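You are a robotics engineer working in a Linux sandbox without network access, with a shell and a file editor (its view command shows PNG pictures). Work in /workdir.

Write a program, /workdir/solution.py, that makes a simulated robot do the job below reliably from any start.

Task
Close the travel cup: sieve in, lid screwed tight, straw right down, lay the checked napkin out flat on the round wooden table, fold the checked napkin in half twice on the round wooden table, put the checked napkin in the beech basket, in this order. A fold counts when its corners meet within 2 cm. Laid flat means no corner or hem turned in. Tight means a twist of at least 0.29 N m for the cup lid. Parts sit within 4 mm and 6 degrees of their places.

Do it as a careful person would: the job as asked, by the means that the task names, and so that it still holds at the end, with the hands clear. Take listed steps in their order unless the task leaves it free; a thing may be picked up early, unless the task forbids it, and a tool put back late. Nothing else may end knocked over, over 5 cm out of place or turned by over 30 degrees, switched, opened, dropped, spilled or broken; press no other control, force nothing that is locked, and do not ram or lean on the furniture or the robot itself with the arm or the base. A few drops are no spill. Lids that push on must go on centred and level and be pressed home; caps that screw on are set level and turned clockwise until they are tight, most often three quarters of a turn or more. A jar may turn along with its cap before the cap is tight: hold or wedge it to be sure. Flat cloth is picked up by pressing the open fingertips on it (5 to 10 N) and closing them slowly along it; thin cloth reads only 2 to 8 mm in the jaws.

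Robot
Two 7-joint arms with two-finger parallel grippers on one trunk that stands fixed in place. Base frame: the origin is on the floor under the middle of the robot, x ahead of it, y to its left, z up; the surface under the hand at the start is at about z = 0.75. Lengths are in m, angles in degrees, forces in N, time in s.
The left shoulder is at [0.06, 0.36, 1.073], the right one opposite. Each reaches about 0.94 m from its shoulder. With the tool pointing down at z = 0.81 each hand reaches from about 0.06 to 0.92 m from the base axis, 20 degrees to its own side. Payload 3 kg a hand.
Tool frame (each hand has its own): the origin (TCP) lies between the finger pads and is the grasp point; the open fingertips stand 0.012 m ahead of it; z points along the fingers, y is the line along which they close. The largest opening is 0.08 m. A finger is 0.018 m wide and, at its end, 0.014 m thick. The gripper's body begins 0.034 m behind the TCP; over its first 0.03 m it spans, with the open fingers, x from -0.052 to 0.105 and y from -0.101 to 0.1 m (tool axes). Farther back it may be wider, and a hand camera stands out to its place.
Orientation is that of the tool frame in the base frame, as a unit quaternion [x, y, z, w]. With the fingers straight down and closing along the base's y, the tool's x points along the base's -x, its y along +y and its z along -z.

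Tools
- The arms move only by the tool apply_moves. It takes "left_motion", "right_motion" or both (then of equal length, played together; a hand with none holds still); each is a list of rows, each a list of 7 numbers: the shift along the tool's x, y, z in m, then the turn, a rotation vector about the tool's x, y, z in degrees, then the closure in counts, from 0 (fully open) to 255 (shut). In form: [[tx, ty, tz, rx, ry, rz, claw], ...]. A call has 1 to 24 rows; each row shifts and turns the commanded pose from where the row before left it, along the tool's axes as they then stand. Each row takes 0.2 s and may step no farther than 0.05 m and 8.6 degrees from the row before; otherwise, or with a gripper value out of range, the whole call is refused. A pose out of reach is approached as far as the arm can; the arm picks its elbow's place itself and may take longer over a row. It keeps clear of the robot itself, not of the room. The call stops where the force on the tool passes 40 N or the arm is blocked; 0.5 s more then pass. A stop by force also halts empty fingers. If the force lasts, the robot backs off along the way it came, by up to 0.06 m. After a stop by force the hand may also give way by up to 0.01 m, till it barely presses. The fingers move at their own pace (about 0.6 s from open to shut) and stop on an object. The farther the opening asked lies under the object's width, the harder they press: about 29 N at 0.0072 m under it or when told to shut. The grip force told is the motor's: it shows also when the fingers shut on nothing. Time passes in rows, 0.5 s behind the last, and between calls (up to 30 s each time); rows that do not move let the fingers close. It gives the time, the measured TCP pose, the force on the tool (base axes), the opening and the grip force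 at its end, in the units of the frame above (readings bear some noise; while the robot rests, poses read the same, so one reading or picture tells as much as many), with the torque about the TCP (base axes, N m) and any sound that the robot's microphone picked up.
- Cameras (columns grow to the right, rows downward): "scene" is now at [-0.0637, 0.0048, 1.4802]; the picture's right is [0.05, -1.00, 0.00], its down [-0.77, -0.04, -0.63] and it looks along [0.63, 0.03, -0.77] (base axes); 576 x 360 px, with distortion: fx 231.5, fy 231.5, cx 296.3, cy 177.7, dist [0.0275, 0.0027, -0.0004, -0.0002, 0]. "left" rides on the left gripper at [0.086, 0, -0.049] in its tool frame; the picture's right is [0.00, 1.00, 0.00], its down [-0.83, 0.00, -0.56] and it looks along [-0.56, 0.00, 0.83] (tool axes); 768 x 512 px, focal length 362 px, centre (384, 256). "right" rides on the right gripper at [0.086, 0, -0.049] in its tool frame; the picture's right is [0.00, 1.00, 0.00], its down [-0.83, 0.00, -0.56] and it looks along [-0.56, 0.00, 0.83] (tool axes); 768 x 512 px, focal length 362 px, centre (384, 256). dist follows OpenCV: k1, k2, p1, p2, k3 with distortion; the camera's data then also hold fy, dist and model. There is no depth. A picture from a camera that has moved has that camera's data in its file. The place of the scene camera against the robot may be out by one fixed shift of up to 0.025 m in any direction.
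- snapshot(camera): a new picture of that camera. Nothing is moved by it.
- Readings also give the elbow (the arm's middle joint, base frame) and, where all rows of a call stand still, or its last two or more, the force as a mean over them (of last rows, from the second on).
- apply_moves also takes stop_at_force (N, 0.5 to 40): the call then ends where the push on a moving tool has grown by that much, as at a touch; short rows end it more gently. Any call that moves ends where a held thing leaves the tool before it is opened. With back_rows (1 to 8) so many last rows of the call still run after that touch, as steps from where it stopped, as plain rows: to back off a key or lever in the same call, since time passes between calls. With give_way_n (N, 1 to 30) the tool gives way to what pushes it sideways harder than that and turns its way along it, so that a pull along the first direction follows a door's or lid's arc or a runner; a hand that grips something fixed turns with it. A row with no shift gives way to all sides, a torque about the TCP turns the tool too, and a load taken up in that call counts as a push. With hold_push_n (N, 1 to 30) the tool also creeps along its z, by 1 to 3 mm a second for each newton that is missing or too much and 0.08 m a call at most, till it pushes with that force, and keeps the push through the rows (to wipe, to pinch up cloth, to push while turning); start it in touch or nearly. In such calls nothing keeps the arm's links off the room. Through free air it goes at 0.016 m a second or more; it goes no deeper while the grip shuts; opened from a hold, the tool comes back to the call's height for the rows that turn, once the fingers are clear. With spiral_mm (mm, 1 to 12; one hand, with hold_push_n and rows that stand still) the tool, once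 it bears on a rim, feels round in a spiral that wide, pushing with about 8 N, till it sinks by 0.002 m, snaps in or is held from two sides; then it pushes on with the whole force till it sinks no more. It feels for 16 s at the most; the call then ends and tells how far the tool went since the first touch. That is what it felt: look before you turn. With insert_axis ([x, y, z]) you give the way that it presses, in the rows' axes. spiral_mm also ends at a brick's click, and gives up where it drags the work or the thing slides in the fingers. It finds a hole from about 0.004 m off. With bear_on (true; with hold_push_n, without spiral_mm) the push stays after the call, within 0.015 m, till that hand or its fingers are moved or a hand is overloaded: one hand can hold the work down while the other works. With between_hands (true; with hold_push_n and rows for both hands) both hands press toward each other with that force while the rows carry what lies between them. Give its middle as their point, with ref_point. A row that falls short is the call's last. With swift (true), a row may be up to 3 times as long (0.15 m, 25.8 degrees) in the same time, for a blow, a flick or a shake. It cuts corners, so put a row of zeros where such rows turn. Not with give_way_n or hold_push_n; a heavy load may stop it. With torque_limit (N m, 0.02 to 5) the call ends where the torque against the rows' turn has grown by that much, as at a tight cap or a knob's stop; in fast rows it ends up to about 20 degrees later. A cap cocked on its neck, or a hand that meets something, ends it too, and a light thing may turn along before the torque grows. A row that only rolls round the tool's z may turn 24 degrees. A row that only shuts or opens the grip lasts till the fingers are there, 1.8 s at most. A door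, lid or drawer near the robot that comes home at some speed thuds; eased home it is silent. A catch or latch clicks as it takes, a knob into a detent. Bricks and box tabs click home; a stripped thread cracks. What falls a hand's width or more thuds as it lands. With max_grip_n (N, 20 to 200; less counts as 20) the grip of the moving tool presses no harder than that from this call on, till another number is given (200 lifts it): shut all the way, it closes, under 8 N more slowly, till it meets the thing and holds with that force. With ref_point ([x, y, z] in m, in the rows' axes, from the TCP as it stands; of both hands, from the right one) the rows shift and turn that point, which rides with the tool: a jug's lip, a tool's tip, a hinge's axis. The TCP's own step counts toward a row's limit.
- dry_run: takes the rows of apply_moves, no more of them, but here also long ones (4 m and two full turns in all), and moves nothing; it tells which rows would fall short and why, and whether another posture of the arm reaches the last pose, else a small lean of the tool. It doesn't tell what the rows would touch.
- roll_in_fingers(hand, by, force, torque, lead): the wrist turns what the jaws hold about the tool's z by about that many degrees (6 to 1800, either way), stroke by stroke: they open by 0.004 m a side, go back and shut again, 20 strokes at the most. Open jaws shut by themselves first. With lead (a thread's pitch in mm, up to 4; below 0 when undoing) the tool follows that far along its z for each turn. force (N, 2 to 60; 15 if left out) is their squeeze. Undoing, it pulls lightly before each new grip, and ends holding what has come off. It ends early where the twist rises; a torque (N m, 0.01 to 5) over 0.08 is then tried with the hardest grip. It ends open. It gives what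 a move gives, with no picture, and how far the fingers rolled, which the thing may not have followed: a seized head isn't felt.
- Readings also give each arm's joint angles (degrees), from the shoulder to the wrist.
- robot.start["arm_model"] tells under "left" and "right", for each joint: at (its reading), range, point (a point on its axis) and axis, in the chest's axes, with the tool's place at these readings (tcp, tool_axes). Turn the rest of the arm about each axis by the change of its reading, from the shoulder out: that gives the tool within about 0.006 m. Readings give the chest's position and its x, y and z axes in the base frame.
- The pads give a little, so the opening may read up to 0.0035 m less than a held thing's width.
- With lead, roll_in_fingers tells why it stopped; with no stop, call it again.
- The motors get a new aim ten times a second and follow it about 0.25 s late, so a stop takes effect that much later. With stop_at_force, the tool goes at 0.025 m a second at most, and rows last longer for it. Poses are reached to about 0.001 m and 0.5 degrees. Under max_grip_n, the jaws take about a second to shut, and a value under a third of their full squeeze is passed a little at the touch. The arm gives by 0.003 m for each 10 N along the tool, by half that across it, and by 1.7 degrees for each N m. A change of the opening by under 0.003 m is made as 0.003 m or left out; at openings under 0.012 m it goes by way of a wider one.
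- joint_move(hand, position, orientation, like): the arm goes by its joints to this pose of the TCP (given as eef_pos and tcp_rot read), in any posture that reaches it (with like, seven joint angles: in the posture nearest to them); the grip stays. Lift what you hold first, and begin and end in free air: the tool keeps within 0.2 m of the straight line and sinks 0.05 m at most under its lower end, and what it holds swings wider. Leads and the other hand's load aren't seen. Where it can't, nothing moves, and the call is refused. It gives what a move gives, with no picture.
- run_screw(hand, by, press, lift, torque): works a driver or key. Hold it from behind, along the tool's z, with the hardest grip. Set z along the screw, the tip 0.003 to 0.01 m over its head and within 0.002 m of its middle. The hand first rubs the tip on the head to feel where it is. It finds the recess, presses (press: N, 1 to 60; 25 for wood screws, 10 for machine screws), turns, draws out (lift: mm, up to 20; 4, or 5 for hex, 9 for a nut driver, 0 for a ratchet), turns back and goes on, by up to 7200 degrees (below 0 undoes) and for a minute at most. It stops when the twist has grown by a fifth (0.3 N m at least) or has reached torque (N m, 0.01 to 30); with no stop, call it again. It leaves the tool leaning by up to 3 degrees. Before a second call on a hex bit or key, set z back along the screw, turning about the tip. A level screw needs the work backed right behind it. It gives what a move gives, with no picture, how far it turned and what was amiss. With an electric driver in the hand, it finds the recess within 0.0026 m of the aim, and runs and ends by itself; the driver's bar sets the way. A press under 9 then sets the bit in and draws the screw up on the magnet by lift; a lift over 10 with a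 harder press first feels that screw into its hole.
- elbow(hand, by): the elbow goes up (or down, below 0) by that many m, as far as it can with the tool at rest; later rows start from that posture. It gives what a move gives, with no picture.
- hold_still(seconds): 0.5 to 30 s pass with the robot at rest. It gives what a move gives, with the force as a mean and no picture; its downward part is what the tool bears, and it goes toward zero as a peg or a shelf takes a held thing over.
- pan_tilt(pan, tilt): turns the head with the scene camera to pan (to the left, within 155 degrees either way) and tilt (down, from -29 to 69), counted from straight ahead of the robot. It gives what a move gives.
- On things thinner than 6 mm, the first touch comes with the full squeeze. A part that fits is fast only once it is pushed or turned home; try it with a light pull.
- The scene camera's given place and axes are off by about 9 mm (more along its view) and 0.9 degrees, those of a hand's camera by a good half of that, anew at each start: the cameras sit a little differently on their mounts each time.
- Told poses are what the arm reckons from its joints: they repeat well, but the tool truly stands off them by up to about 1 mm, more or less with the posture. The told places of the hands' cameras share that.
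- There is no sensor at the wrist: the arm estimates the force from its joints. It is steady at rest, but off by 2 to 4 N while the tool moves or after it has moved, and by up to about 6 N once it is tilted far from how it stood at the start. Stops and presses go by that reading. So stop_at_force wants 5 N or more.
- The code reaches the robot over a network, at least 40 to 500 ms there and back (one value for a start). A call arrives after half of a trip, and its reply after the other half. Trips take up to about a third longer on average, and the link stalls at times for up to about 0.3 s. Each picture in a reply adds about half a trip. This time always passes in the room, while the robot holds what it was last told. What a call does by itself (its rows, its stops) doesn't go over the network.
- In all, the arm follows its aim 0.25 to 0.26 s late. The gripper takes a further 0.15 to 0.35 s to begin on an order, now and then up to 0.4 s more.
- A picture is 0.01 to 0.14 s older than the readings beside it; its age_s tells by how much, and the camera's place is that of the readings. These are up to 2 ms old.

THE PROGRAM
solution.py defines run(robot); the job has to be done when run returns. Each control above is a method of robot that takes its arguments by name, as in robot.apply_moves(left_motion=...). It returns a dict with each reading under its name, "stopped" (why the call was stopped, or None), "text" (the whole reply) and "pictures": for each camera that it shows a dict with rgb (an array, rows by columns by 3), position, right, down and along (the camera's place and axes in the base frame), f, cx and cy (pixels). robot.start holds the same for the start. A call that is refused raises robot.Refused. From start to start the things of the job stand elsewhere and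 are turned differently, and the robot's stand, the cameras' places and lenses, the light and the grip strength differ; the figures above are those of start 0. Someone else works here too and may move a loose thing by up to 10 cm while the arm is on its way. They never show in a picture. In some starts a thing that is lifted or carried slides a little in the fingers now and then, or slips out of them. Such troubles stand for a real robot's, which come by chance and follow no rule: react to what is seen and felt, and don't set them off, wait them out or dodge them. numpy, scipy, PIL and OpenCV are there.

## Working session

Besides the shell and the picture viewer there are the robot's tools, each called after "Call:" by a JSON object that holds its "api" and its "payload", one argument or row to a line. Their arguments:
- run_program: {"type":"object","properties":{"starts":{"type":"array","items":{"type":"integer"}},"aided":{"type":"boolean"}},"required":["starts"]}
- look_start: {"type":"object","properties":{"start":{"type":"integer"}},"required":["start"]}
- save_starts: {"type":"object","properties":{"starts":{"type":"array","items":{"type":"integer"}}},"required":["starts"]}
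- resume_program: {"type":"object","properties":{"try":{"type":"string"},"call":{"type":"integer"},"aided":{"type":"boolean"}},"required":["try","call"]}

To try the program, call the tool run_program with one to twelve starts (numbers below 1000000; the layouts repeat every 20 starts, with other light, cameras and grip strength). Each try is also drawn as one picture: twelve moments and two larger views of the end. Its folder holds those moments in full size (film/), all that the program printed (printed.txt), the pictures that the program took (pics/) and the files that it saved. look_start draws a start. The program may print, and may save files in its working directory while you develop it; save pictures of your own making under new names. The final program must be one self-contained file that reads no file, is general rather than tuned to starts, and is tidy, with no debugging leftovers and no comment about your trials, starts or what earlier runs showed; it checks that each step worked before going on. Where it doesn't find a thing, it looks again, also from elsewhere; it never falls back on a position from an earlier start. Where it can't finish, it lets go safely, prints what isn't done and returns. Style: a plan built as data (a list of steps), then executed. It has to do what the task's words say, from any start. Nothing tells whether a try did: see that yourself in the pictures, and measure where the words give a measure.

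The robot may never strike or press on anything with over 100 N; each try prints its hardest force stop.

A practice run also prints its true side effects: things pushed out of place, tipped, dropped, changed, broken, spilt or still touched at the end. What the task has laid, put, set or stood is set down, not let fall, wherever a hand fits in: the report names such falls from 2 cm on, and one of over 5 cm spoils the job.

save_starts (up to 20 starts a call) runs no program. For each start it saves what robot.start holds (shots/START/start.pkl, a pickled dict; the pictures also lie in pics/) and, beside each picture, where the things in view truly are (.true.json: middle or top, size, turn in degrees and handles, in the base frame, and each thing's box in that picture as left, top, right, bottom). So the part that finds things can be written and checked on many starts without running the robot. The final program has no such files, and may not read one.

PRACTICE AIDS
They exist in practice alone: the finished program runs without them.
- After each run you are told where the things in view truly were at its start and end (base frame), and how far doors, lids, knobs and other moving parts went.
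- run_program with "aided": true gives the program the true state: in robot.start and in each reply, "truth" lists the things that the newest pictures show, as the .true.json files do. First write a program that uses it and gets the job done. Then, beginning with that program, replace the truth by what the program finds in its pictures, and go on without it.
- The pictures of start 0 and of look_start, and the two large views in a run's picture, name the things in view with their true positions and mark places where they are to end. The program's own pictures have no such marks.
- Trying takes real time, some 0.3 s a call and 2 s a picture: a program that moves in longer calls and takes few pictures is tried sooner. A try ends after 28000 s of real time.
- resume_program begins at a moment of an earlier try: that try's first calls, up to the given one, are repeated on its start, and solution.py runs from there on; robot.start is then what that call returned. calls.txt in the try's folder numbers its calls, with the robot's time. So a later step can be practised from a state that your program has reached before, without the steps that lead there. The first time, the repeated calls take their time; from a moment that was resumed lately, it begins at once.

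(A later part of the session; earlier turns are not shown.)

```bash
cd /workdir; cat src/a_head.py src/b_vision.py src/c_things.py
```

```text
"""Close the travel cup, then flatten, fold and stow the checked napkin.

Lengths are in metres, angles in degrees, forces in newtons, places in the base frame.
"""
import itertools
import re
from collections import Counter, namedtuple
from contextlib import suppress
from functools import partial

import cv2
import numpy as np
from scipy import ndimage
from scipy.optimize import differential_evolution, least_squares
from scipy.sparse import coo_matrix
from scipy.sparse.csgraph import connected_components
from scipy.spatial.transform import Rotation

TABLE = 0.75
UP = np.array([0.0, 0.0, 1.0])
HANDS = ("left", "right")
SIDE = {"left": 1, "right": -1}


class Failed(Exception):
    """A step did not come out as it should."""


# ---------------------------------------------------------------- geometry

def unit(azimuth):
    return np.array([np.cos(np.radians(azimuth)), np.sin(np.radians(azimuth)), 0.0])


def heading(vector):
    return np.degrees(np.arctan2(vector[1], vector[0]))


def wrap(angle, middle=0.0, period=360.0):
    return (angle - middle + period / 2) % period - period / 2 + middle


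def at(point, z=0.0):
    """The point at another height."""
    return np.array([point[0], point[1], z])


def length(vector):
    return np.linalg.norm(vector, axis=-1)


def normed(vector):
    return vector / np.maximum(length(vector), 1e-12)[..., None]


def box_distance(beyond):
    """The signed distance from a box, given how far a point lies beyond its faces along each axis."""
    return length(np.maximum(beyond, 0)) + np.minimum(beyond.max(-1), 0)


def circles(*rings, count=48):
    """Points on level circles about the z axis, each given as (radius, height)."""
    return np.array([radius * unit(a) + z * UP for radius, z in rings for a in np.arange(count) * 360 / count])


def rectangle(long, wide, rounding):
    """Points on the corners of a level, rounded rectangle."""
    arc = circles((rounding, 0.0), count=16)
    shifts = [(x * (long / 2 - rounding), y * (wide / 2 - rounding), 0) for x in (-1, 1) for y in (-1, 1)]
    return np.vstack([arc + shift for shift in shifts])


def placed(points, pose):
    """The points of a body at a pose: a shift and a rotation vector in degrees."""
    return Rotation.from_rotvec(pose[3:], degrees=True).apply(points) + pose[:3]


def hull(points, flat, count):
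    """Evenly spread points and outward normals of the convex outline of `flat`, the 2-d image of `points`."""
    order = cv2.convexHull(flat.astype(np.float32), returnPoints=False)[:, 0]
    order = np.r_[order, order[0]]
    sides = np.diff(flat[order], axis=0)
    run = np.r_[0, np.cumsum(length(sides))]
    marks = (np.arange(count) + 0.5) / count * run[-1]
    normals = normed(sides[np.searchsorted(run, marks) - 1] @ [[0, -1], [1, 0]])
    return np.stack([np.interp(marks, run, column) for column in points[order].T], 1), normals


# ---------------------------------------------------------------- pictures

class View:
    """A picture with its camera.

    `mount` is the camera's shift and turn from where it is said to be; `fingers` are convex bodies in front of it.
    """

    def __init__(self, picture, mount=np.zeros(6), fingers=()):
        self.picture, self.fingers = picture, list(fingers)
        self.rgb = np.asarray(picture["rgb"], np.float32)
        self.f, self.middle = picture["f"], np.array([picture["cx"], picture["cy"]]) - 0.5
        told = np.stack([picture["right"], picture["down"], picture["along"]], 1)
        self.position = picture["position"] + told @ mount[:3]
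        self.axes = told @ Rotation.from_rotvec(mount[3:]).as_matrix()
        self.shades = {}

    def pixels(self, points):
        local = (points - self.position) @ self.axes
        return self.middle + self.f * local[..., :2] / np.maximum(local[..., 2:], 0.01)

    def rays(self, pixels):
        flat = (pixels - self.middle) / self.f
        return normed(np.concatenate([flat, np.ones_like(flat[..., :1])], -1) @ self.axes.T)

    def points(self, pixels, z):
        """Where the rays of these pixels pass the height z."""
        rays = self.rays(pixels)
        return self.position + rays * (z - self.position[2]) / np.minimum(rays[..., 2:], -0.01)

    def shows(self, pixels, others=()):
        """Which pixels lie in the picture and are hidden neither by the fingers nor by the other convex bodies."""
        clear = np.zeros(self.rgb.shape[:2], np.uint8)
        clear[3:-3, 3:-3] = 1
        for body in self.fingers + list(others):
            if ((body - self.position) @ self.axes[:, 2] > 0.01).all():
                cv2.fillConvexPoly(clear, cv2.convexHull(self.pixels(body).astype(np.int32)), 0)
        columns, rows = np.moveaxis(np.clip(np.rint(pixels), 0, np.array(clear.shape[::-1]) - 1).astype(int), -1, 0)
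        return clear[rows, columns] > 0

    def shade(self, colour):
        if colour not in self.shades:
            self.shades[colour] = colour(*np.moveaxis(cv2.GaussianBlur(self.rgb, (0, 0), 0.7) + 6, 2, 0))
        return self.shades[colour]

    def read(self, colour, pixels):
        pixels = pixels.astype(np.float32)
        return cv2.remap(self.shade(colour), pixels[..., 0], pixels[..., 1], cv2.INTER_LINEAR,
                         borderMode=cv2.BORDER_REPLICATE)


def dark(r, g, b):
    return -0.4 * np.log(r + g + b)


def light(r, g, b):
    return -dark(r, g, b)


def teal(r, g, b):
    return (np.minimum(g, 1.1 * b) - r - np.abs(g - b)) / (r + g + b)


def yellow(r, g, b):
    return (2 * np.minimum(r, g) - b - np.maximum(r, g)) / (r + g + b)


def orange(r, g, b):
    return (np.minimum(r - g, g - 0.6 * b) - b) / (r + g + b)


def grey(r, g, b):
    return (np.minimum(b, g) - np.maximum(r, g)) / (r + g + b)


def green(r, g, b):
    return (g - np.maximum(r, b)) / (r + g + b)


def pale(r, g, b):
    return (2 * g - r - b) / (r + g + b)


def grid(centre, reach, step):
    """A level square of points round the centre; rows run along x and columns along y."""
    marks = np.arange(-reach, reach + step / 2, step)
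    return centre + np.stack(np.meshgrid(marks, marks, [0.0], indexing="ij"), -1)[:, :, 0]


def feature_tracks(views):
    """Features that several views share, as (view number, track number, pixel) arrays."""
    sift = cv2.SIFT_create(2500, contrastThreshold=0.008, edgeThreshold=20)
    pixels, looks = [], []
    for view in views:
        keys, described = sift.detectAndCompute(view.rgb.mean(2).astype(np.uint8), None)
        pixels.append(np.array([key.pt for key in keys]) - 0.25)
        looks.append(np.sqrt(described / described.sum(1, keepdims=True)))
    first = np.cumsum([0] + [len(p) for p in pixels])
    links = []
    for i, j in itertools.combinations(range(len(views)), 2):
        pairs = np.array([(best.queryIdx, best.trainIdx) for best, other in cv2.BFMatcher().knnMatch(
            looks[i], looks[j], k=2) if best.distance < 0.8 * other.distance], int).reshape(-1, 2)
        a, b = pixels[i][pairs[:, 0]], pixels[j][pairs[:, 1]]
        p, q, base = views[i].rays(a), views[j].rays(b), views[j].position - views[i].position
        n, m = np.cross(base, p), np.cross(base, q)
        coplanar = np.abs((n * q).sum(1)) < 0.05 * np.hypot(length(n), length(m))
        ahead = (n * np.cross(p, q)).sum(1) > 0
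        links.append(pairs[coplanar & ahead & (length(a - b) > 5)] + [first[i], first[j]])
    links = np.vstack(links)
    track = connected_components(coo_matrix((np.ones(len(links)), links.T), (first[-1],) * 2), directed=False)[1]
    seen_in = np.repeat(np.arange(len(views)), np.diff(first))
    members = np.bincount(track)
    distinct = np.bincount(np.unique(track * len(views) + seen_in) // len(views))
    keep = ((members >= 2) & (members == distinct))[track]
    return seen_in[keep], np.unique(track[keep], return_inverse=True)[1], np.vstack(pixels)[keep]


def nearest_points(origins, rays, group):
    """For each group of rays, the point that lies nearest to them all."""
    across = np.eye(3) - rays[:, :, None] * rays[:, None, :]
    sums = np.zeros((group.max() + 1, 3, 3)) + 1e-9 * np.eye(3)
    pulls = np.zeros((group.max() + 1, 3))
    np.add.at(sums, group, across)
    np.add.at(pulls, group, np.einsum("nij,nj->ni", across, origins))
    return np.linalg.solve(sums, pulls[..., None])[..., 0]


def calibrate(views):
    """The mount of a hand camera that makes its views of the room agree, and how many features bear it out."""
    seen_in, track, pixels = feature_tracks(views)
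    origins = np.array([view.position for view in views])[seen_in]
    axes = np.array([view.axes for view in views])[seen_in]
    flat = (pixels - views[0].middle) / views[0].f
    local = normed(np.c_[flat, np.ones(len(flat))])

    def misses(mount, keep):
        origin = origins[keep] + axes[keep] @ mount[:3]
        turned = axes[keep] @ Rotation.from_rotvec(mount[3:]).as_matrix()
        points = nearest_points(origin, np.einsum("nij,nj->ni", turned, local[keep]), track[keep])
        seen = np.einsum("nji,nj->ni", turned, points[track[keep]] - origin)
        return views[0].f * (seen[:, :2] / seen[:, 2:] - flat[keep])

    mount, likely = np.zeros(6), np.repeat([0.005, 0.01], 3)
    for gate in (20, 4, 2):
        worst = np.zeros(track.max() + 1)
        np.maximum.at(worst, track, length(misses(mount, track >= 0)))
        keep = worst[track] < gate
        mount = least_squares(lambda x: np.r_[misses(x, keep).ravel(), 0.5 * x / likely], mount,
                              loss="cauchy", f_scale=gate / 4, x_scale=likely, max_nfev=15).x
    return mount, keep.sum()


Shape = namedtuple("Shape", "points colour contrast step samples", defaults=(0.03, 0.001, 160))
Fit = namedtuple("Fit", "pose support")


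def match(views, shape, centre, reach, turns=(0,)):
    """The pose near `centre`, at its height, where the shape's outline agrees best with the views' edges."""
    size = int(length(shape.points[:, :2]).max() / shape.step) + 2
    ground = grid(centre, reach + size * shape.step, shape.step)
    slopes, cover = np.zeros((2, *ground.shape[:2]), np.float32), np.full(ground.shape[:2], 0.7, np.float32)
    for view in views:
        pixels = view.pixels(ground)
        slope = np.array(np.gradient(cv2.GaussianBlur(view.read(shape.colour, pixels), (0, 0), 1.0)))
        shown = view.shows(pixels)
        slopes -= shown * slope / (np.hypot(*slope) + shape.contrast / 3)
        cover += shown
    best = (-np.inf, None)
    for turn in turns:
        turned = placed(shape.points, [0, 0, 0, 0, 0, turn])
        rim, normals = hull(turned, turned[:, :2], 8 * size)
        cells = tuple(np.rint(rim[:, :2] / shape.step).astype(int).T + size)
        score = 0
        for axis in (0, 1):
            kernel = np.zeros((2 * size + 1,) * 2, np.float32)
            np.add.at(kernel, cells, normals[:, axis] / len(rim))
            score = score + cv2.matchTemplate(slopes[axis] / cover, kernel, cv2.TM_CCORR)
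        row, column = np.unravel_index(score.argmax(), score.shape)
        if score.max() > best[0]:
            best = (score.max(), np.r_[ground[row + size, column + size], 0, 0, turn])
    return best[1]


def outline_edges(view, shape, pose, reach):
    """Body points on the shape's outline in a view, their normals, the edges found there and their strength."""
    below = placed(shape.points, pose) - view.position
    body, outward = hull(shape.points, below[:, :2] / np.maximum(-below[:, 2:], 0.005), shape.samples)
    points = placed(body, pose)
    pixels = view.pixels(points)
    along = view.pixels(points + 1e-4 * outward @ [[0, 1, 0], [-1, 0, 0]]) - pixels
    normals = normed(along @ [[0, 1], [-1, 0]])
    offsets = np.arange(-reach - 1, reach + 1.1, 0.25)
    profile = view.read(shape.colour, pixels[:, None] + offsets[:, None] * normals[:, None])
    fall = ndimage.gaussian_filter1d(profile[:, :-8] - profile[:, 8:], 2, axis=1)
    peak = (fall * np.exp(-0.5 * (offsets[4:-4] / reach) ** 2)).argmax(1)
    strength = fall[np.arange(len(peak)), peak] / shape.contrast
    shown = view.shows(pixels)
    return body[shown], normals[shown], (pixels + offsets[4:-4][peak, None] * normals)[shown], strength[shown]


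def fit(views, shape, pose, slack, reaches=(8, 4, 2)):
    """Draw the shape's outline onto the views' edges; `slack` is how far each number of the pose may be off.

    The support is, for each view, the share of its visible outline that lies on a clear edge.
    """
    guess, slack = np.array(pose, float), np.array(slack, float)
    change = np.zeros(6)

    def misses(change, edges):
        return [((view.pixels(placed(body, guess + slack * change)) - found) * normals).sum(1)
                for view, (body, normals, found, _) in zip(views, edges)]

    for reach in reaches:
        edges = [outline_edges(view, shape, guess + slack * change, reach) for view in views]
        clear = np.concatenate([edge[3] > 1 for edge in edges])
        change = least_squares(lambda x: np.r_[np.concatenate(misses(x, edges))[clear] / reach * 4, x],
                               change, loss="cauchy", max_nfev=12).x
    support = [np.sum((np.abs(miss) < 1.2) & (edge[3] > 1)) / max(len(miss), 40)
               for miss, edge in zip(misses(change, edges), edges)]
    return Fit(guess + slack * change, np.array(support))


# ---------------------------------------------------------------- the rigid things

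TRAY_FLOOR = TABLE + 0.004
TABLE_RADIUS = 0.505
CUP_HEIGHT, SIEVE_HEIGHT, LID_SKIRT, LID_HEIGHT, STRAW_LENGTH = 0.120, 0.039, 0.030, 0.040, 0.190

# The pose of a thing is that of the middle of its rim or top.
SHAPES = {
    "cup": Shape(circles((0.0237, 0.0)), dark),
    "sieve": Shape(circles((0.019, 0.0)), dark),
    "lid": Shape(circles((0.0305, 0.0), (0.0305, -LID_SKIRT)), yellow, 0.02),
    "straw": Shape(circles((0.004, 0.0), (0.004, -0.05), count=24), orange),
    "straw tip": Shape(circles((0.004, 0.0), (0.004, 0.025), count=24), orange),
    "tray": Shape(np.vstack([rectangle(0.202, 0.182, 0.01), rectangle(0.198, 0.178, 0.01) - 0.011 * UP]),
                  grey, 0.03, 0.002),
    "basket": Shape(rectangle(0.232, 0.232, 0.02), pale, 0.015, 0.002),
    "table": Shape(circles((TABLE_RADIUS, 0.0), count=240), light, 0.02, 0.004, 900),
}
STANDING = {"cup": TRAY_FLOOR + CUP_HEIGHT, "sieve": TRAY_FLOOR + SIEVE_HEIGHT, "lid": TRAY_FLOOR + LID_SKIRT,
            "straw": TRAY_FLOOR + STRAW_LENGTH, "tray": TABLE + 0.011, "basket": TABLE + 0.038, "table": TABLE}
TURNS = {"tray": range(-90, 90, 3), "basket": range(-45, 45, 3)}


def straw_end(views, places, inward):
    """Which of these places is an end of the straw, if it runs from there in the given directions."""
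    votes = 0
    for view, run in itertools.product(views, np.r_[-0.022:-0.005:0.004, 0.002:0.03:0.005, 0.03:0.14:0.015]):
        pixels = view.pixels(places + run * inward)
        votes = votes + np.sign(run) * view.shows(pixels) * np.clip(view.read(orange, pixels), 0, 0.1)
    return places[np.unravel_index(votes.argmax(), votes.shape)]


def find(views, name, near, reach, z=None):
    """The fit of a thing that stands upright within `reach` of a place, with its top at z."""
    shape, centre = SHAPES[name], at(near, STANDING[name] if z is None else z)
    if name == "straw":
        pose = np.r_[straw_end(views, grid(centre, reach, 0.002), -UP), 0, 0, 0]
        return fit(views, shape, pose, [0.005, 0.005, 0, 0, 0, 0])
    pose = match(views, shape, centre, reach, TURNS.get(name, (0,)))
    found = fit(views, shape, pose, [0.005, 0.005, 0.003, 0, 0, 3 * (name in TURNS)])
    return found._replace(pose=np.r_[at(found.pose, centre[2]), found.pose[3:]])


def trace(views, name, place, tilt=0.0):
    """The fit of a thing that should be close to a place; its size in the pictures tells its distance."""
    return fit(views, SHAPES[name], np.r_[place, 0, 0, 0], [0.003, 0.003, 0.004, tilt, tilt, 0], (16, 8, 4, 2))


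def blob(view, colour, level, z):
    """Where the biggest patch of a colour lies within the arms' reach, if there is one."""
    ground = grid(at((0.6, 0.0), z), 0.7, 0.005)
    pixels = view.pixels(ground)
    patch = view.shows(pixels) & (view.read(colour, pixels) > level) & (length(ground[..., :2]) < 1.0)
    labels, count = ndimage.label(ndimage.binary_dilation(patch, iterations=3))
    sizes = ndimage.sum(patch, labels, range(1, count + 1))
    return ground[patch & (labels == 1 + sizes.argmax())].mean(0) if count and sizes.max() > 20 else None
```

```bash
cd /workdir; cat src/d_napkin.py src/e_arms.py src/f_scene.py
```

```text
# ---------------------------------------------------------------- the napkin

NAPKIN = 0.33
CHECK = NAPKIN / 10
STRIPE = 0.0105

Corner = namedtuple("Corner", "tip inward white_hems doubt")


class Napkin:
    """The napkin as one view shows it: its outline at height z, counter-clockwise in 1 mm steps."""

    def __init__(self, view, near, others=(), z=TABLE + 0.001):
        self.view, self.z = view, z
        ground = grid(at(near, z), 0.35, 0.001)
        pixels = view.pixels(ground)
        free = view.shows(pixels, others).astype(np.uint8)
        checks = cv2.morphologyEx(free & (view.read(green, pixels) > 0.035), cv2.MORPH_OPEN, np.ones((3, 3)))
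        if checks.sum() < 1500:
            raise Failed("the napkin is not in view")
        away, tone = cv2.distanceTransform(1 - checks, cv2.DIST_L2, 5), view.read(pale, pixels)
        wood = np.median(tone[(free > 0) & (away > 18) & (away < 40)])
        cloth = ndimage.binary_fill_holes((free > 0) & (away < 17) & (tone > wood + 0.035))
        labels, count = ndimage.label(cv2.morphologyEx(cloth.astype(np.uint8), cv2.MORPH_OPEN, np.ones((2, 2))))
        cloth = labels == 1 + np.argmax(ndimage.sum(checks, labels, range(1, count + 1)))
        rim = max(cv2.findContours(cloth.astype(np.uint8), cv2.RETR_EXTERNAL, cv2.CHAIN_APPROX_NONE)[0], key=len)
        rim = ndimage.gaussian_filter1d(ground[rim[:, 0, 1], rim[:, 0, 0]], 1.0, axis=0, mode="wrap")
        run = np.r_[0, np.cumsum(length(np.diff(rim, axis=0)))]
        self.outline = np.stack([np.interp(np.arange(0, run[-1], 0.001), run, column) for column in rim.T], 1)
        self.area, self.middle = cloth.sum() * 1e-6, ground[cloth].mean(0)
        self.whole = view.shows(view.pixels(self.middle + 1.03 * (self.outline - self.middle))).all()
        self.green_level = 0.45 * np.median(view.read(green, pixels)[cloth & (checks > 0)])
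        labels, count = ndimage.label(ndimage.binary_erosion(cloth & self.is_green(ground), iterations=2))
        sizes = np.bincount(labels.ravel())[1:]
        self.checks = int(np.sum((sizes > 130) & (sizes < 650)))

    def is_green(self, points):
        return self.view.read(green, self.view.pixels(points)) > self.green_level

    def corners(self):
        """The napkin's own corners that lie open: square, sharp, and with the checks running along their hems."""
        outline, found = self.outline, []
        ahead, behind = np.roll(outline, -15, 0) - outline, np.roll(outline, 15, 0) - outline
        angles = (heading(behind.T) - heading(ahead.T)) % 360
        for i in np.nonzero((angles == ndimage.minimum_filter1d(angles, 31, mode="wrap")) & (angles < 130))[0]:
            hems = [outline[(i + way * np.arange(4, 26)) % len(outline)] for way in (1, -1)]
            ways = [np.linalg.svd(hem - hem.mean(0))[2][0] for hem in hems]
            ways = [way * np.sign(way @ (hem.mean(0) - outline[i])) for way, hem in zip(ways, hems)]
            back = np.linalg.lstsq(np.stack([ways[0], -ways[1]], 1), hems[1].mean(0) - hems[0].mean(0), rcond=None)[0]
            tip = hems[0].mean(0) + back[0] * ways[0]
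            s, t = np.meshgrid(*[np.arange(0.003, 0.029, 0.001)] * 2)
            seen = self.is_green(tip + s[..., None] * ways[0] + t[..., None] * ways[1])
            bands = {True: lambda d: d > STRIPE, False: lambda d: d < CHECK - STRIPE}
            wrong, white = min((np.mean(seen != (bands[a](s) & bands[b](t))), a + b) for a in bands for b in bands)
            doubt = wrong + abs(ways[0] @ ways[1]) / 2 + 30 * length(outline - tip).min()
            found.append(Corner(tip, heading(ways[0] + ways[1]), white, doubt))
        return sorted(found, key=lambda corner: corner.doubt)

    def edge(self, point, outward, band=0.008):
        """The outline's farthest place from `point` in a direction."""
        offsets = self.outline - point
        near = (np.abs(offsets @ np.cross(UP, outward)) < band) & (offsets @ outward > 0)
        if not near.any():
            raise Failed("the napkin does not lie where it should")
        return at(point + np.percentile(offsets[near] @ outward, 75) * outward, self.z)

    def tip(self, near, outward, within=0.04):
        """The outline's outermost point near a place, or None where it cannot be seen."""
        points = self.outline[length((self.outline - near)[:, :2]) < within]
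        if not len(points):
            return None
        tip = points[(points @ outward).argmax()]
        clear = self.view.shows(self.view.pixels(tip + circles((0.004, 0.0), count=8))).all()
        return tip if clear and length((tip - near)[:2]) < within - 0.003 else None

    def quad(self, azimuth):
        """Where the four sides meet: far left, far right, near right and near left, looking along the azimuth."""
        box = cv2.minAreaRect((self.outline[:, :2] * 1000).astype(np.float32))
        forward, lines = wrap(box[2], azimuth, 90), []
        for side in range(4):
            outward, along = unit(forward + 90 - 90 * side), unit(forward - 90 * side)
            out, run = self.outline @ outward, self.outline @ along
            facing = normed(np.roll(self.outline, 6, 0) - np.roll(self.outline, -6, 0)) @ along > 0.85
            keep = facing & (out > out.max() - 0.04)
            if keep.sum() < 40:
                raise Failed("the napkin has no straight sides")
            slope, offset = np.polyfit(run[keep], out[keep], 1)
            lines.append(np.r_[(outward - slope * along)[:2], offset])
        pairs = np.array([[lines[side], lines[(side + 1) % 4]] for side in range(4)])
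        return np.array([at(np.linalg.solve(pair[:, :2], pair[:, 2]), self.z) for pair in pairs])


# ---------------------------------------------------------------- the arms
#
# A waypoint is a dict. "to" and "z" give the grasp point and "by" shifts it; "azimuth" is the direction in which
# the hand's camera stands out and "turn" changes it; "lean" is the level vector, in degrees, toward which the
# fingers lean from straight down; "jaws" is the opening; "rows" is the least number of rows to take.

SHOULDER = {"left": np.array([0.06, 0.36, 1.073]), "right": np.array([0.06, -0.36, 1.073])}
MID_AZIMUTH = {"left": 100.0, "right": 240.0}
CAMERA_PLACE, CAMERA_TILT = np.array([0.086, 0.0, -0.049]), 34.2
OPEN, LEVEL = 0.08, np.zeros(3)
LEANS = sorted(range(-35, 66), key=abs)
PARK = {"left": dict(to=(0.42, 0.30, 1.08), azimuth=110, lean=LEVEL, jaws=OPEN),
        "right": dict(to=(0.50, -0.55, 1.08), azimuth=200, lean=LEVEL, jaws=OPEN)}


def tool_axes(azimuth, lean):
    upright = np.stack([unit(azimuth), unit(azimuth - 90), -UP], 1)
    return cv2.Rodrigues(np.radians([lean[1], -lean[0], 0.0]))[0] @ upright


def hand_boxes(jaws):
    """The hand as boxes in the tool's axes, each with its least and greatest x, y and z; the last four are fingers."""
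    y = jaws / 2
    return np.array([[-.031, .031, -.102, .102, -.11, -.034], [-.053, 0, -.019, .019, -.085, -.043],
                     [.068, .106, -.016, .016, -.075, -.034], [0, .08, -.008, .008, -.10, -.05],
                     [-.046, .046, -.02, .02, -.3, -.1], [-.036, .036, -.036, .036, -.3, -.1],
                     [-.02, .02, -.046, .046, -.3, -.1],
                     [-.01, .01, y, y + .015, -.01, .012], [-.012, .012, y, y + .026, -.034, -.008],
                     [-.01, .01, -y - .015, -y, -.01, .012], [-.012, .012, -y - .026, -y, -.034, -.008]])


def clearance(points, pose):
    """How near the hand at a full waypoint comes to any of the points, up to 3 cm; below zero inside it."""
    local = (points - pose["to"]) @ tool_axes(pose["azimuth"], pose["lean"])
    local = local[((local > (-0.085, -0.135, -0.33)) & (local < (0.14, 0.135, 0.045))).all(1), None]
    boxes = hand_boxes(pose.get("jaws", OPEN))
    return box_distance(np.maximum(boxes[:, 0::2] - local, local - boxes[:, 1::2])).min(initial=0.03)


def spare_reach(hand, pose):
    """How far the wrist at a full waypoint stays from the far and the near end of the arm's reach."""
    fingers = tool_axes(pose["azimuth"], pose["lean"])[:, 2]
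    wrist = pose["to"] - 0.207 * fingers - SHOULDER[hand]
    along = wrist @ fingers
    stretch = np.hypot(along, np.sqrt(max(wrist @ wrist - along ** 2, 0)) - 0.088)
    return min(0.719 - stretch, stretch - 0.215)


def reaching(hand, place, azimuth, toward=None, spare=0.008, lean=LEVEL):
    """The waypoint at a place with the least further lean, along `toward`, that leaves the arm reach to spare."""
    toward = normed(at(place - SHOULDER[hand])) if toward is None else toward
    best = (-np.inf, None)
    for angle in LEANS:
        pose = dict(to=place, azimuth=azimuth, lean=lean + angle * toward)
        best = max(best, (spare_reach(hand, pose), pose), key=lambda pair: pair[0])
        if best[0] >= spare:
            break
    return best[1]


def within_reach(hand, pose):
    """The waypoint, shifted level toward or away from the shoulder if the arm would not get there."""
    outward = normed(at(pose["to"] - SHOULDER[hand]))
    poses = [dict(pose, to=pose["to"] + 0.01 * shift * outward) for shift in sorted(range(-30, 20), key=abs)]
    return next((shifted for shifted in poses if spare_reach(hand, shifted) > 0.02), pose)


def looking_at(target, distance, azimuth, lean=0.0, above=12.0):
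    """The waypoint from which the hand's camera sees the target that many degrees above its picture's middle."""
    angle = np.radians(CAMERA_TILT - above)
    sight = CAMERA_PLACE + distance * np.array([-np.sin(angle), 0, np.cos(angle)])
    lean = lean * unit(azimuth)
    return dict(to=target - tool_axes(azimuth, lean) @ sight, azimuth=azimuth, lean=lean)


class Arms:
    """Leads the hands through waypoints and keeps track of what they were last told."""

    def __init__(self, robot):
        self.robot, self.state = robot, robot.start
        self.aim = {hand: self.measured(hand) for hand in HANDS}

    def place(self, hand):
        return np.array(self.state[hand + "_eef_pos"])

    def axes(self, hand):
        return Rotation.from_quat(self.state[hand + "_tcp_rot"]).as_matrix()

    def width(self, hand):
        return self.state[hand + "_width"]

    def measured(self, hand):
        """The hand's state as a vector: place, azimuth, lean and opening."""
        camera, _, fingers = self.axes(hand).T
        lean = normed(fingers[:2]) * np.degrees(np.arctan2(length(fingers[:2]), -fingers[2]))
        azimuth = heading(Rotation.from_rotvec([-lean[1], lean[0], 0], degrees=True).apply(camera))
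        return np.r_[self.place(hand), wrap(azimuth, MID_AZIMUTH[hand]), lean, self.width(hand)]

    def bodies(self, hand):
        """The corners of the hand's boxes, where they now are."""
        corners = [list(itertools.product(*box.reshape(3, 2))) for box in hand_boxes(self.width(hand))]
        return self.place(hand) + np.array(corners) @ self.axes(hand).T

    @staticmethod
    def waypoint(aim):
        return dict(to=aim[:3], azimuth=aim[3], lean=at(aim[4:6]), jaws=aim[6])

    @staticmethod
    def advanced(hand, before, way):
        """The aim at a waypoint; the hand leans further where the arm would not get there otherwise."""
        aim = before.copy()
        to = way.get("to", ())
        aim[:len(to)] = to
        aim[2] = way.get("z", aim[2])
        aim[:3] += way.get("by", 0)
        aim[3] = wrap(way.get("azimuth", aim[3]), MID_AZIMUTH[hand]) + way.get("turn", 0)
        aim[4:6] = way.get("lean", aim[4:6])[:2]
        aim[6] = way.get("jaws", aim[6])
        if length((aim - before)[:3]) > 0.005:
            aim[4:6] = reaching(hand, aim[:3], aim[3], spare=0.001, lean=at(aim[4:6]))["lean"][:2]
        return aim

    def paths(self, ways, step=0.04, turn=8):
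        """The aims, row by row, that take the hands through their waypoints together."""
        paths = {hand: [self.aim[hand]] for hand in ways}
        for stage in itertools.zip_longest(*ways.values(), fillvalue={}):
            goals = [self.advanced(hand, paths[hand][-1], way) for hand, way in zip(ways, stage)]
            changes = np.array([goal - paths[hand][-1] for hand, goal in zip(ways, goals)])
            rows = max(max(way.get("rows", 1) for way in stage), length(changes[:, :3]).max() / step,
                       (np.abs(changes[:, 3]) + length(changes[:, 4:6])).max() / turn)
            for hand, goal in zip(ways, goals):
                paths[hand] += list(np.linspace(paths[hand][-1], goal, int(np.ceil(rows - 1e-6)) + 1)[1:])
        return paths

    @staticmethod
    def row(before, after):
        axes = tool_axes(before[3], before[4:6])
        turn = Rotation.from_matrix(axes.T @ tool_axes(after[3], after[4:6])).as_rotvec(degrees=True)
        return np.r_[axes.T @ (after - before)[:3], turn].tolist() + [round(255 * (1 - np.clip(after[6] / OPEN, 0, 1)))]

    def aim_after(self, hand, path, push):
        """What the hand is told once a call along this path has ended."""
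        now, stop, aim = self.measured(hand), self.state["stopped"], path[-1].copy()
        if stop:
            row = re.search(r"row (\d+)", stop)
            last = min(int(row.group(1)), len(path) - 1) if row else len(path) - 1
            aim, step = path[last].copy(), path[last] - path[last - 1]
            if "row's line" in stop and step[:3].any():
                aim[:6] += step[:6] * ((now - aim)[:3] @ step[:3]) / (step[:3] @ step[:3])
            else:
                aim[:6] = now[:6]
        elif push:
            fingers = tool_axes(aim[3], aim[4:6])[:, 2]
            aim[:3] += fingers * ((now - aim)[:3] @ fingers + 0.0003 * push)
        elif length(self.state[hand + "_force"]) < 8:
            for part, tolerance in ((slice(0, 3), 0.0016), (slice(3, 6), 1.0)):
                if np.abs(now - aim)[part].max() > tolerance:
                    aim[part] = now[part]
        return aim

    def feel(self, ways, step=0.04, turn=8, **options):
        """Move the hands, each through its list of waypoints; returns why they were stopped, or None."""
        paths = self.paths(ways, step, turn)
        for first in range(0, max(map(len, paths.values())) - 1, 24):
            parts = {hand: path[first:first + 25] for hand, path in paths.items()}
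            motions = {hand + "_motion": list(map(self.row, part, part[1:])) for hand, part in parts.items()}
            self.state = self.robot.apply_moves(**motions, **options)
            for hand, part in parts.items():
                self.aim[hand] = self.aim_after(hand, part, options.get("hold_push_n"))
            if self.state["stopped"]:
                return self.state["stopped"]
        return None

    def move(self, ways, step=0.04, turn=8, **options):
        """As `feel`, for moves that have to arrive."""
        goals = {hand: path[-1] for hand, path in self.paths(ways, step, turn).items()}
        stop = self.feel(ways, step, turn, **options)
        if stop:
            raise Failed("a move was stopped: " + stop.split(";")[0])
        for hand, goal in goals.items():
            if length((self.place(hand) - goal[:3])[:2 if "hold_push_n" in options else 3]) > 0.012:
                raise Failed(f"the {hand} hand fell short of its place")

    def go(self, hand, *way, **options):
        self.move({hand: way}, **options)

    def each(self, hands, *way, **options):
        """Move several hands through the same waypoints."""
        self.move({hand: way for hand in hands}, **options)


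# ---------------------------------------------------------------- the scene

class Scene:
    """What the robot knows of the things on the table, and how it gets about between them and looks at them."""

    def __init__(self, arms):
        self.arms = arms
        self.mounts = {hand: np.zeros(6) for hand in HANDS}
        self.poses = {}
        self.in_cup = ["cup"]
        self.napkin_place = None

    def place(self, name):
        return self.poses[name][:3].copy()

    def view(self, hand):
        picture = self.arms.robot.snapshot(camera=hand)["pictures"][hand]
        return View(picture, self.mounts[hand], self.arms.bodies(hand)[-4:])

    def view_from(self, hand, waypoint):
        self.travel(hand, within_reach(hand, waypoint), dict(rows=2))
        return self.view(hand)

    def bodies(self):
        """The rigid things as convex bodies."""
        solids = {"cup": circles((0.031, 0.02), (0.028, -CUP_HEIGHT), count=18),
                  "sieve": circles((0.027, 0.0), (0.027, -SIEVE_HEIGHT), count=18),
                  "lid": circles((0.008, LID_HEIGHT - LID_SKIRT), (0.031, 0.0), (0.031, -LID_SKIRT), count=18),
                  "straw": circles((0.004, 0.0), (0.004, -STRAW_LENGTH), count=4),
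                  "block": circles((0.018, 0.0), (0.018, -0.04), count=8),
                  "tray": SHAPES["tray"].points * [1.01, 1.01, 1],
                  "basket": np.vstack([rectangle(0.236, 0.236, 0.02), rectangle(0.228, 0.228, 0.02) - 0.038 * UP])}
        return {name: placed(solid, self.poses[name]) for name, solid in solids.items() if name in self.poses}

    def obstacles(self, *but):
        """Points spread over the rigid things, leaving out those named."""
        points = [np.array([[0.0, 0.0, -1.0]])]
        for name, body in self.bodies().items():
            if name in TURNS and name not in but:
                rim = body[body[:, 2] > body[:, 2].max() - 0.001]
                points.append(hull(rim, rim[:, :2], 80)[0])
            elif name not in but:
                ring = len(body) // (3 if name == "lid" else 2)
                levels = int(np.ptp(body[:, 2]) / 0.012) + 2
                points += [body, np.linspace(body[-2 * ring:-ring], body[-ring:], levels).reshape(-1, 3)]
        return np.vstack(points)

    def free(self, points, overhang=0.0):
        """How far the points of the table's top lie from the tray, the basket and the table's edge."""
        gaps = [TABLE_RADIUS - 0.012 + overhang - length((points - self.place("table"))[..., :2])]
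        for name in ("tray", "basket"):
            pose, half = self.poses[name], SHAPES[name].points[:, :2].max(0)
            beyond = np.abs((points - pose[:3]) @ np.stack([unit(pose[5]), unit(pose[5] + 90)], 1)) - half + 0.01
            gaps.append(box_distance(beyond) - 0.01)
        return np.min(gaps, 0)

    def travel(self, hand, waypoint, *then, **options):
        """Take an empty hand to a waypoint: up as far as the things in the way ask, across, and down."""
        arms = self.arms
        other = arms.bodies(HANDS[hand == "left"]).reshape(-1, 3)
        points, start = np.vstack([self.obstacles(), other]), arms.aim[hand]
        goal = arms.waypoint(arms.advanced(hand, start, waypoint))
        for height in (0.84, 0.90, 0.98, 1.05):
            way = [dict(z=max(start[2], height)), dict(goal, z=max(goal["to"][2], height))]
            across = [aim for aim in arms.paths({hand: way}, 0.02, 5)[hand] if aim[2] > min(way[0]["z"], way[1]["z"]) - 1e-6]
            if min(clearance(points, arms.waypoint(aim)) for aim in across) > 0.02:
                break
        arms.go(hand, *way, goal, *then, **options)

    def first_glance(self):
        """Rough places of the cup and the napkin from the head's camera."""
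        for attempt, pan in enumerate((None, 0, -30, 30)):
            if attempt:
                self.arms.move({hand: [dict(PARK[hand], to=(0.4, 0.5 * SIDE[hand], 1.15))] for hand in HANDS})
                self.arms.state = self.arms.robot.pan_tilt(pan=pan, tilt=50)
            view = View(self.arms.robot.snapshot(camera="scene")["pictures"]["scene"])
            cup, napkin = blob(view, teal, 0.06, TABLE + 0.06), blob(view, green, 0.05, TABLE + 0.015)
            if cup is not None and napkin is not None:
                return cup, napkin
        raise Failed("the cup or the napkin is not to be seen")

    def calibrated_views(self, hand, sights):
        """Look from all these places and learn from the pictures how the hand's camera sits."""
        self.mounts[hand] = np.zeros(6)
        views = [self.view_from(hand, dict(sight, jaws=OPEN)) for sight in sights]
        self.mounts[hand], features = calibrate(views)
        if features < 100:
            raise Failed(f"the {hand} camera finds too little to go by")
        return [View(view.picture, self.mounts[hand], view.fingers) for view in views]

    def survey(self):
        cup, napkin = self.first_glance()
        cup, napkin, between = at(cup, TABLE + 0.05), at(napkin, TABLE), at(0.7 * cup + 0.3 * napkin, TABLE + 0.04)
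        self.napkin_place, self.poses = napkin, {}
        self.travel("left", PARK["left"])
        views = self.calibrated_views("right", [
            looking_at(between, 0.32, 120), looking_at(cup, 0.31, 190, -15), looking_at(between, 0.36, 200, 20),
            looking_at(cup, 0.32, 270), looking_at(between, 0.33, 345, -10), looking_at(napkin, 0.36, 300),
            looking_at(napkin + (0.05, -0.08, 0), 0.42, 180, 24)])
        self.travel("right", PARK["right"])
        self.calibrated_views("left", [
            looking_at(cup, 0.33, 170, 0), looking_at(cup, 0.31, 125, -25), looking_at(cup, 0.32, 90, -10),
            looking_at(cup, 0.38, 55, -15), looking_at(cup + (0, 0.06, 0), 0.33, 10, -5)])
        self.travel("left", PARK["left"])
        for name in STANDING:
            found = find(views, name, *((napkin, 0.5) if name in ("basket", "table") else (cup, 0.2)))
            if found.support.max() >= 0.55:
                self.note(name, found.pose)

    def is_known(self):
        return all(name in self.poses for name in STANDING)

    def note(self, name, pose):
        """Record where a thing is, and with it whatever it holds or is held by."""
        self.poses[name] = pose
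        if name in self.in_cup:
            for part in self.in_cup:
                self.poses[part][:2] = pose[:2]
        elif name == "straw":
            self.poses["block"] = np.r_[at(pose, TRAY_FLOOR + 0.04), 0, 0, 0]

    def refind(self, views, name, reach=0.12, needed=0.55):
        """Bring a thing's pose up to date; returns whether the views show it."""
        found = find(views, name, self.place(name), reach, self.place(name)[2])
        if found.support.min() >= needed:
            self.note(name, found.pose)
        return found.support.min() >= needed
```

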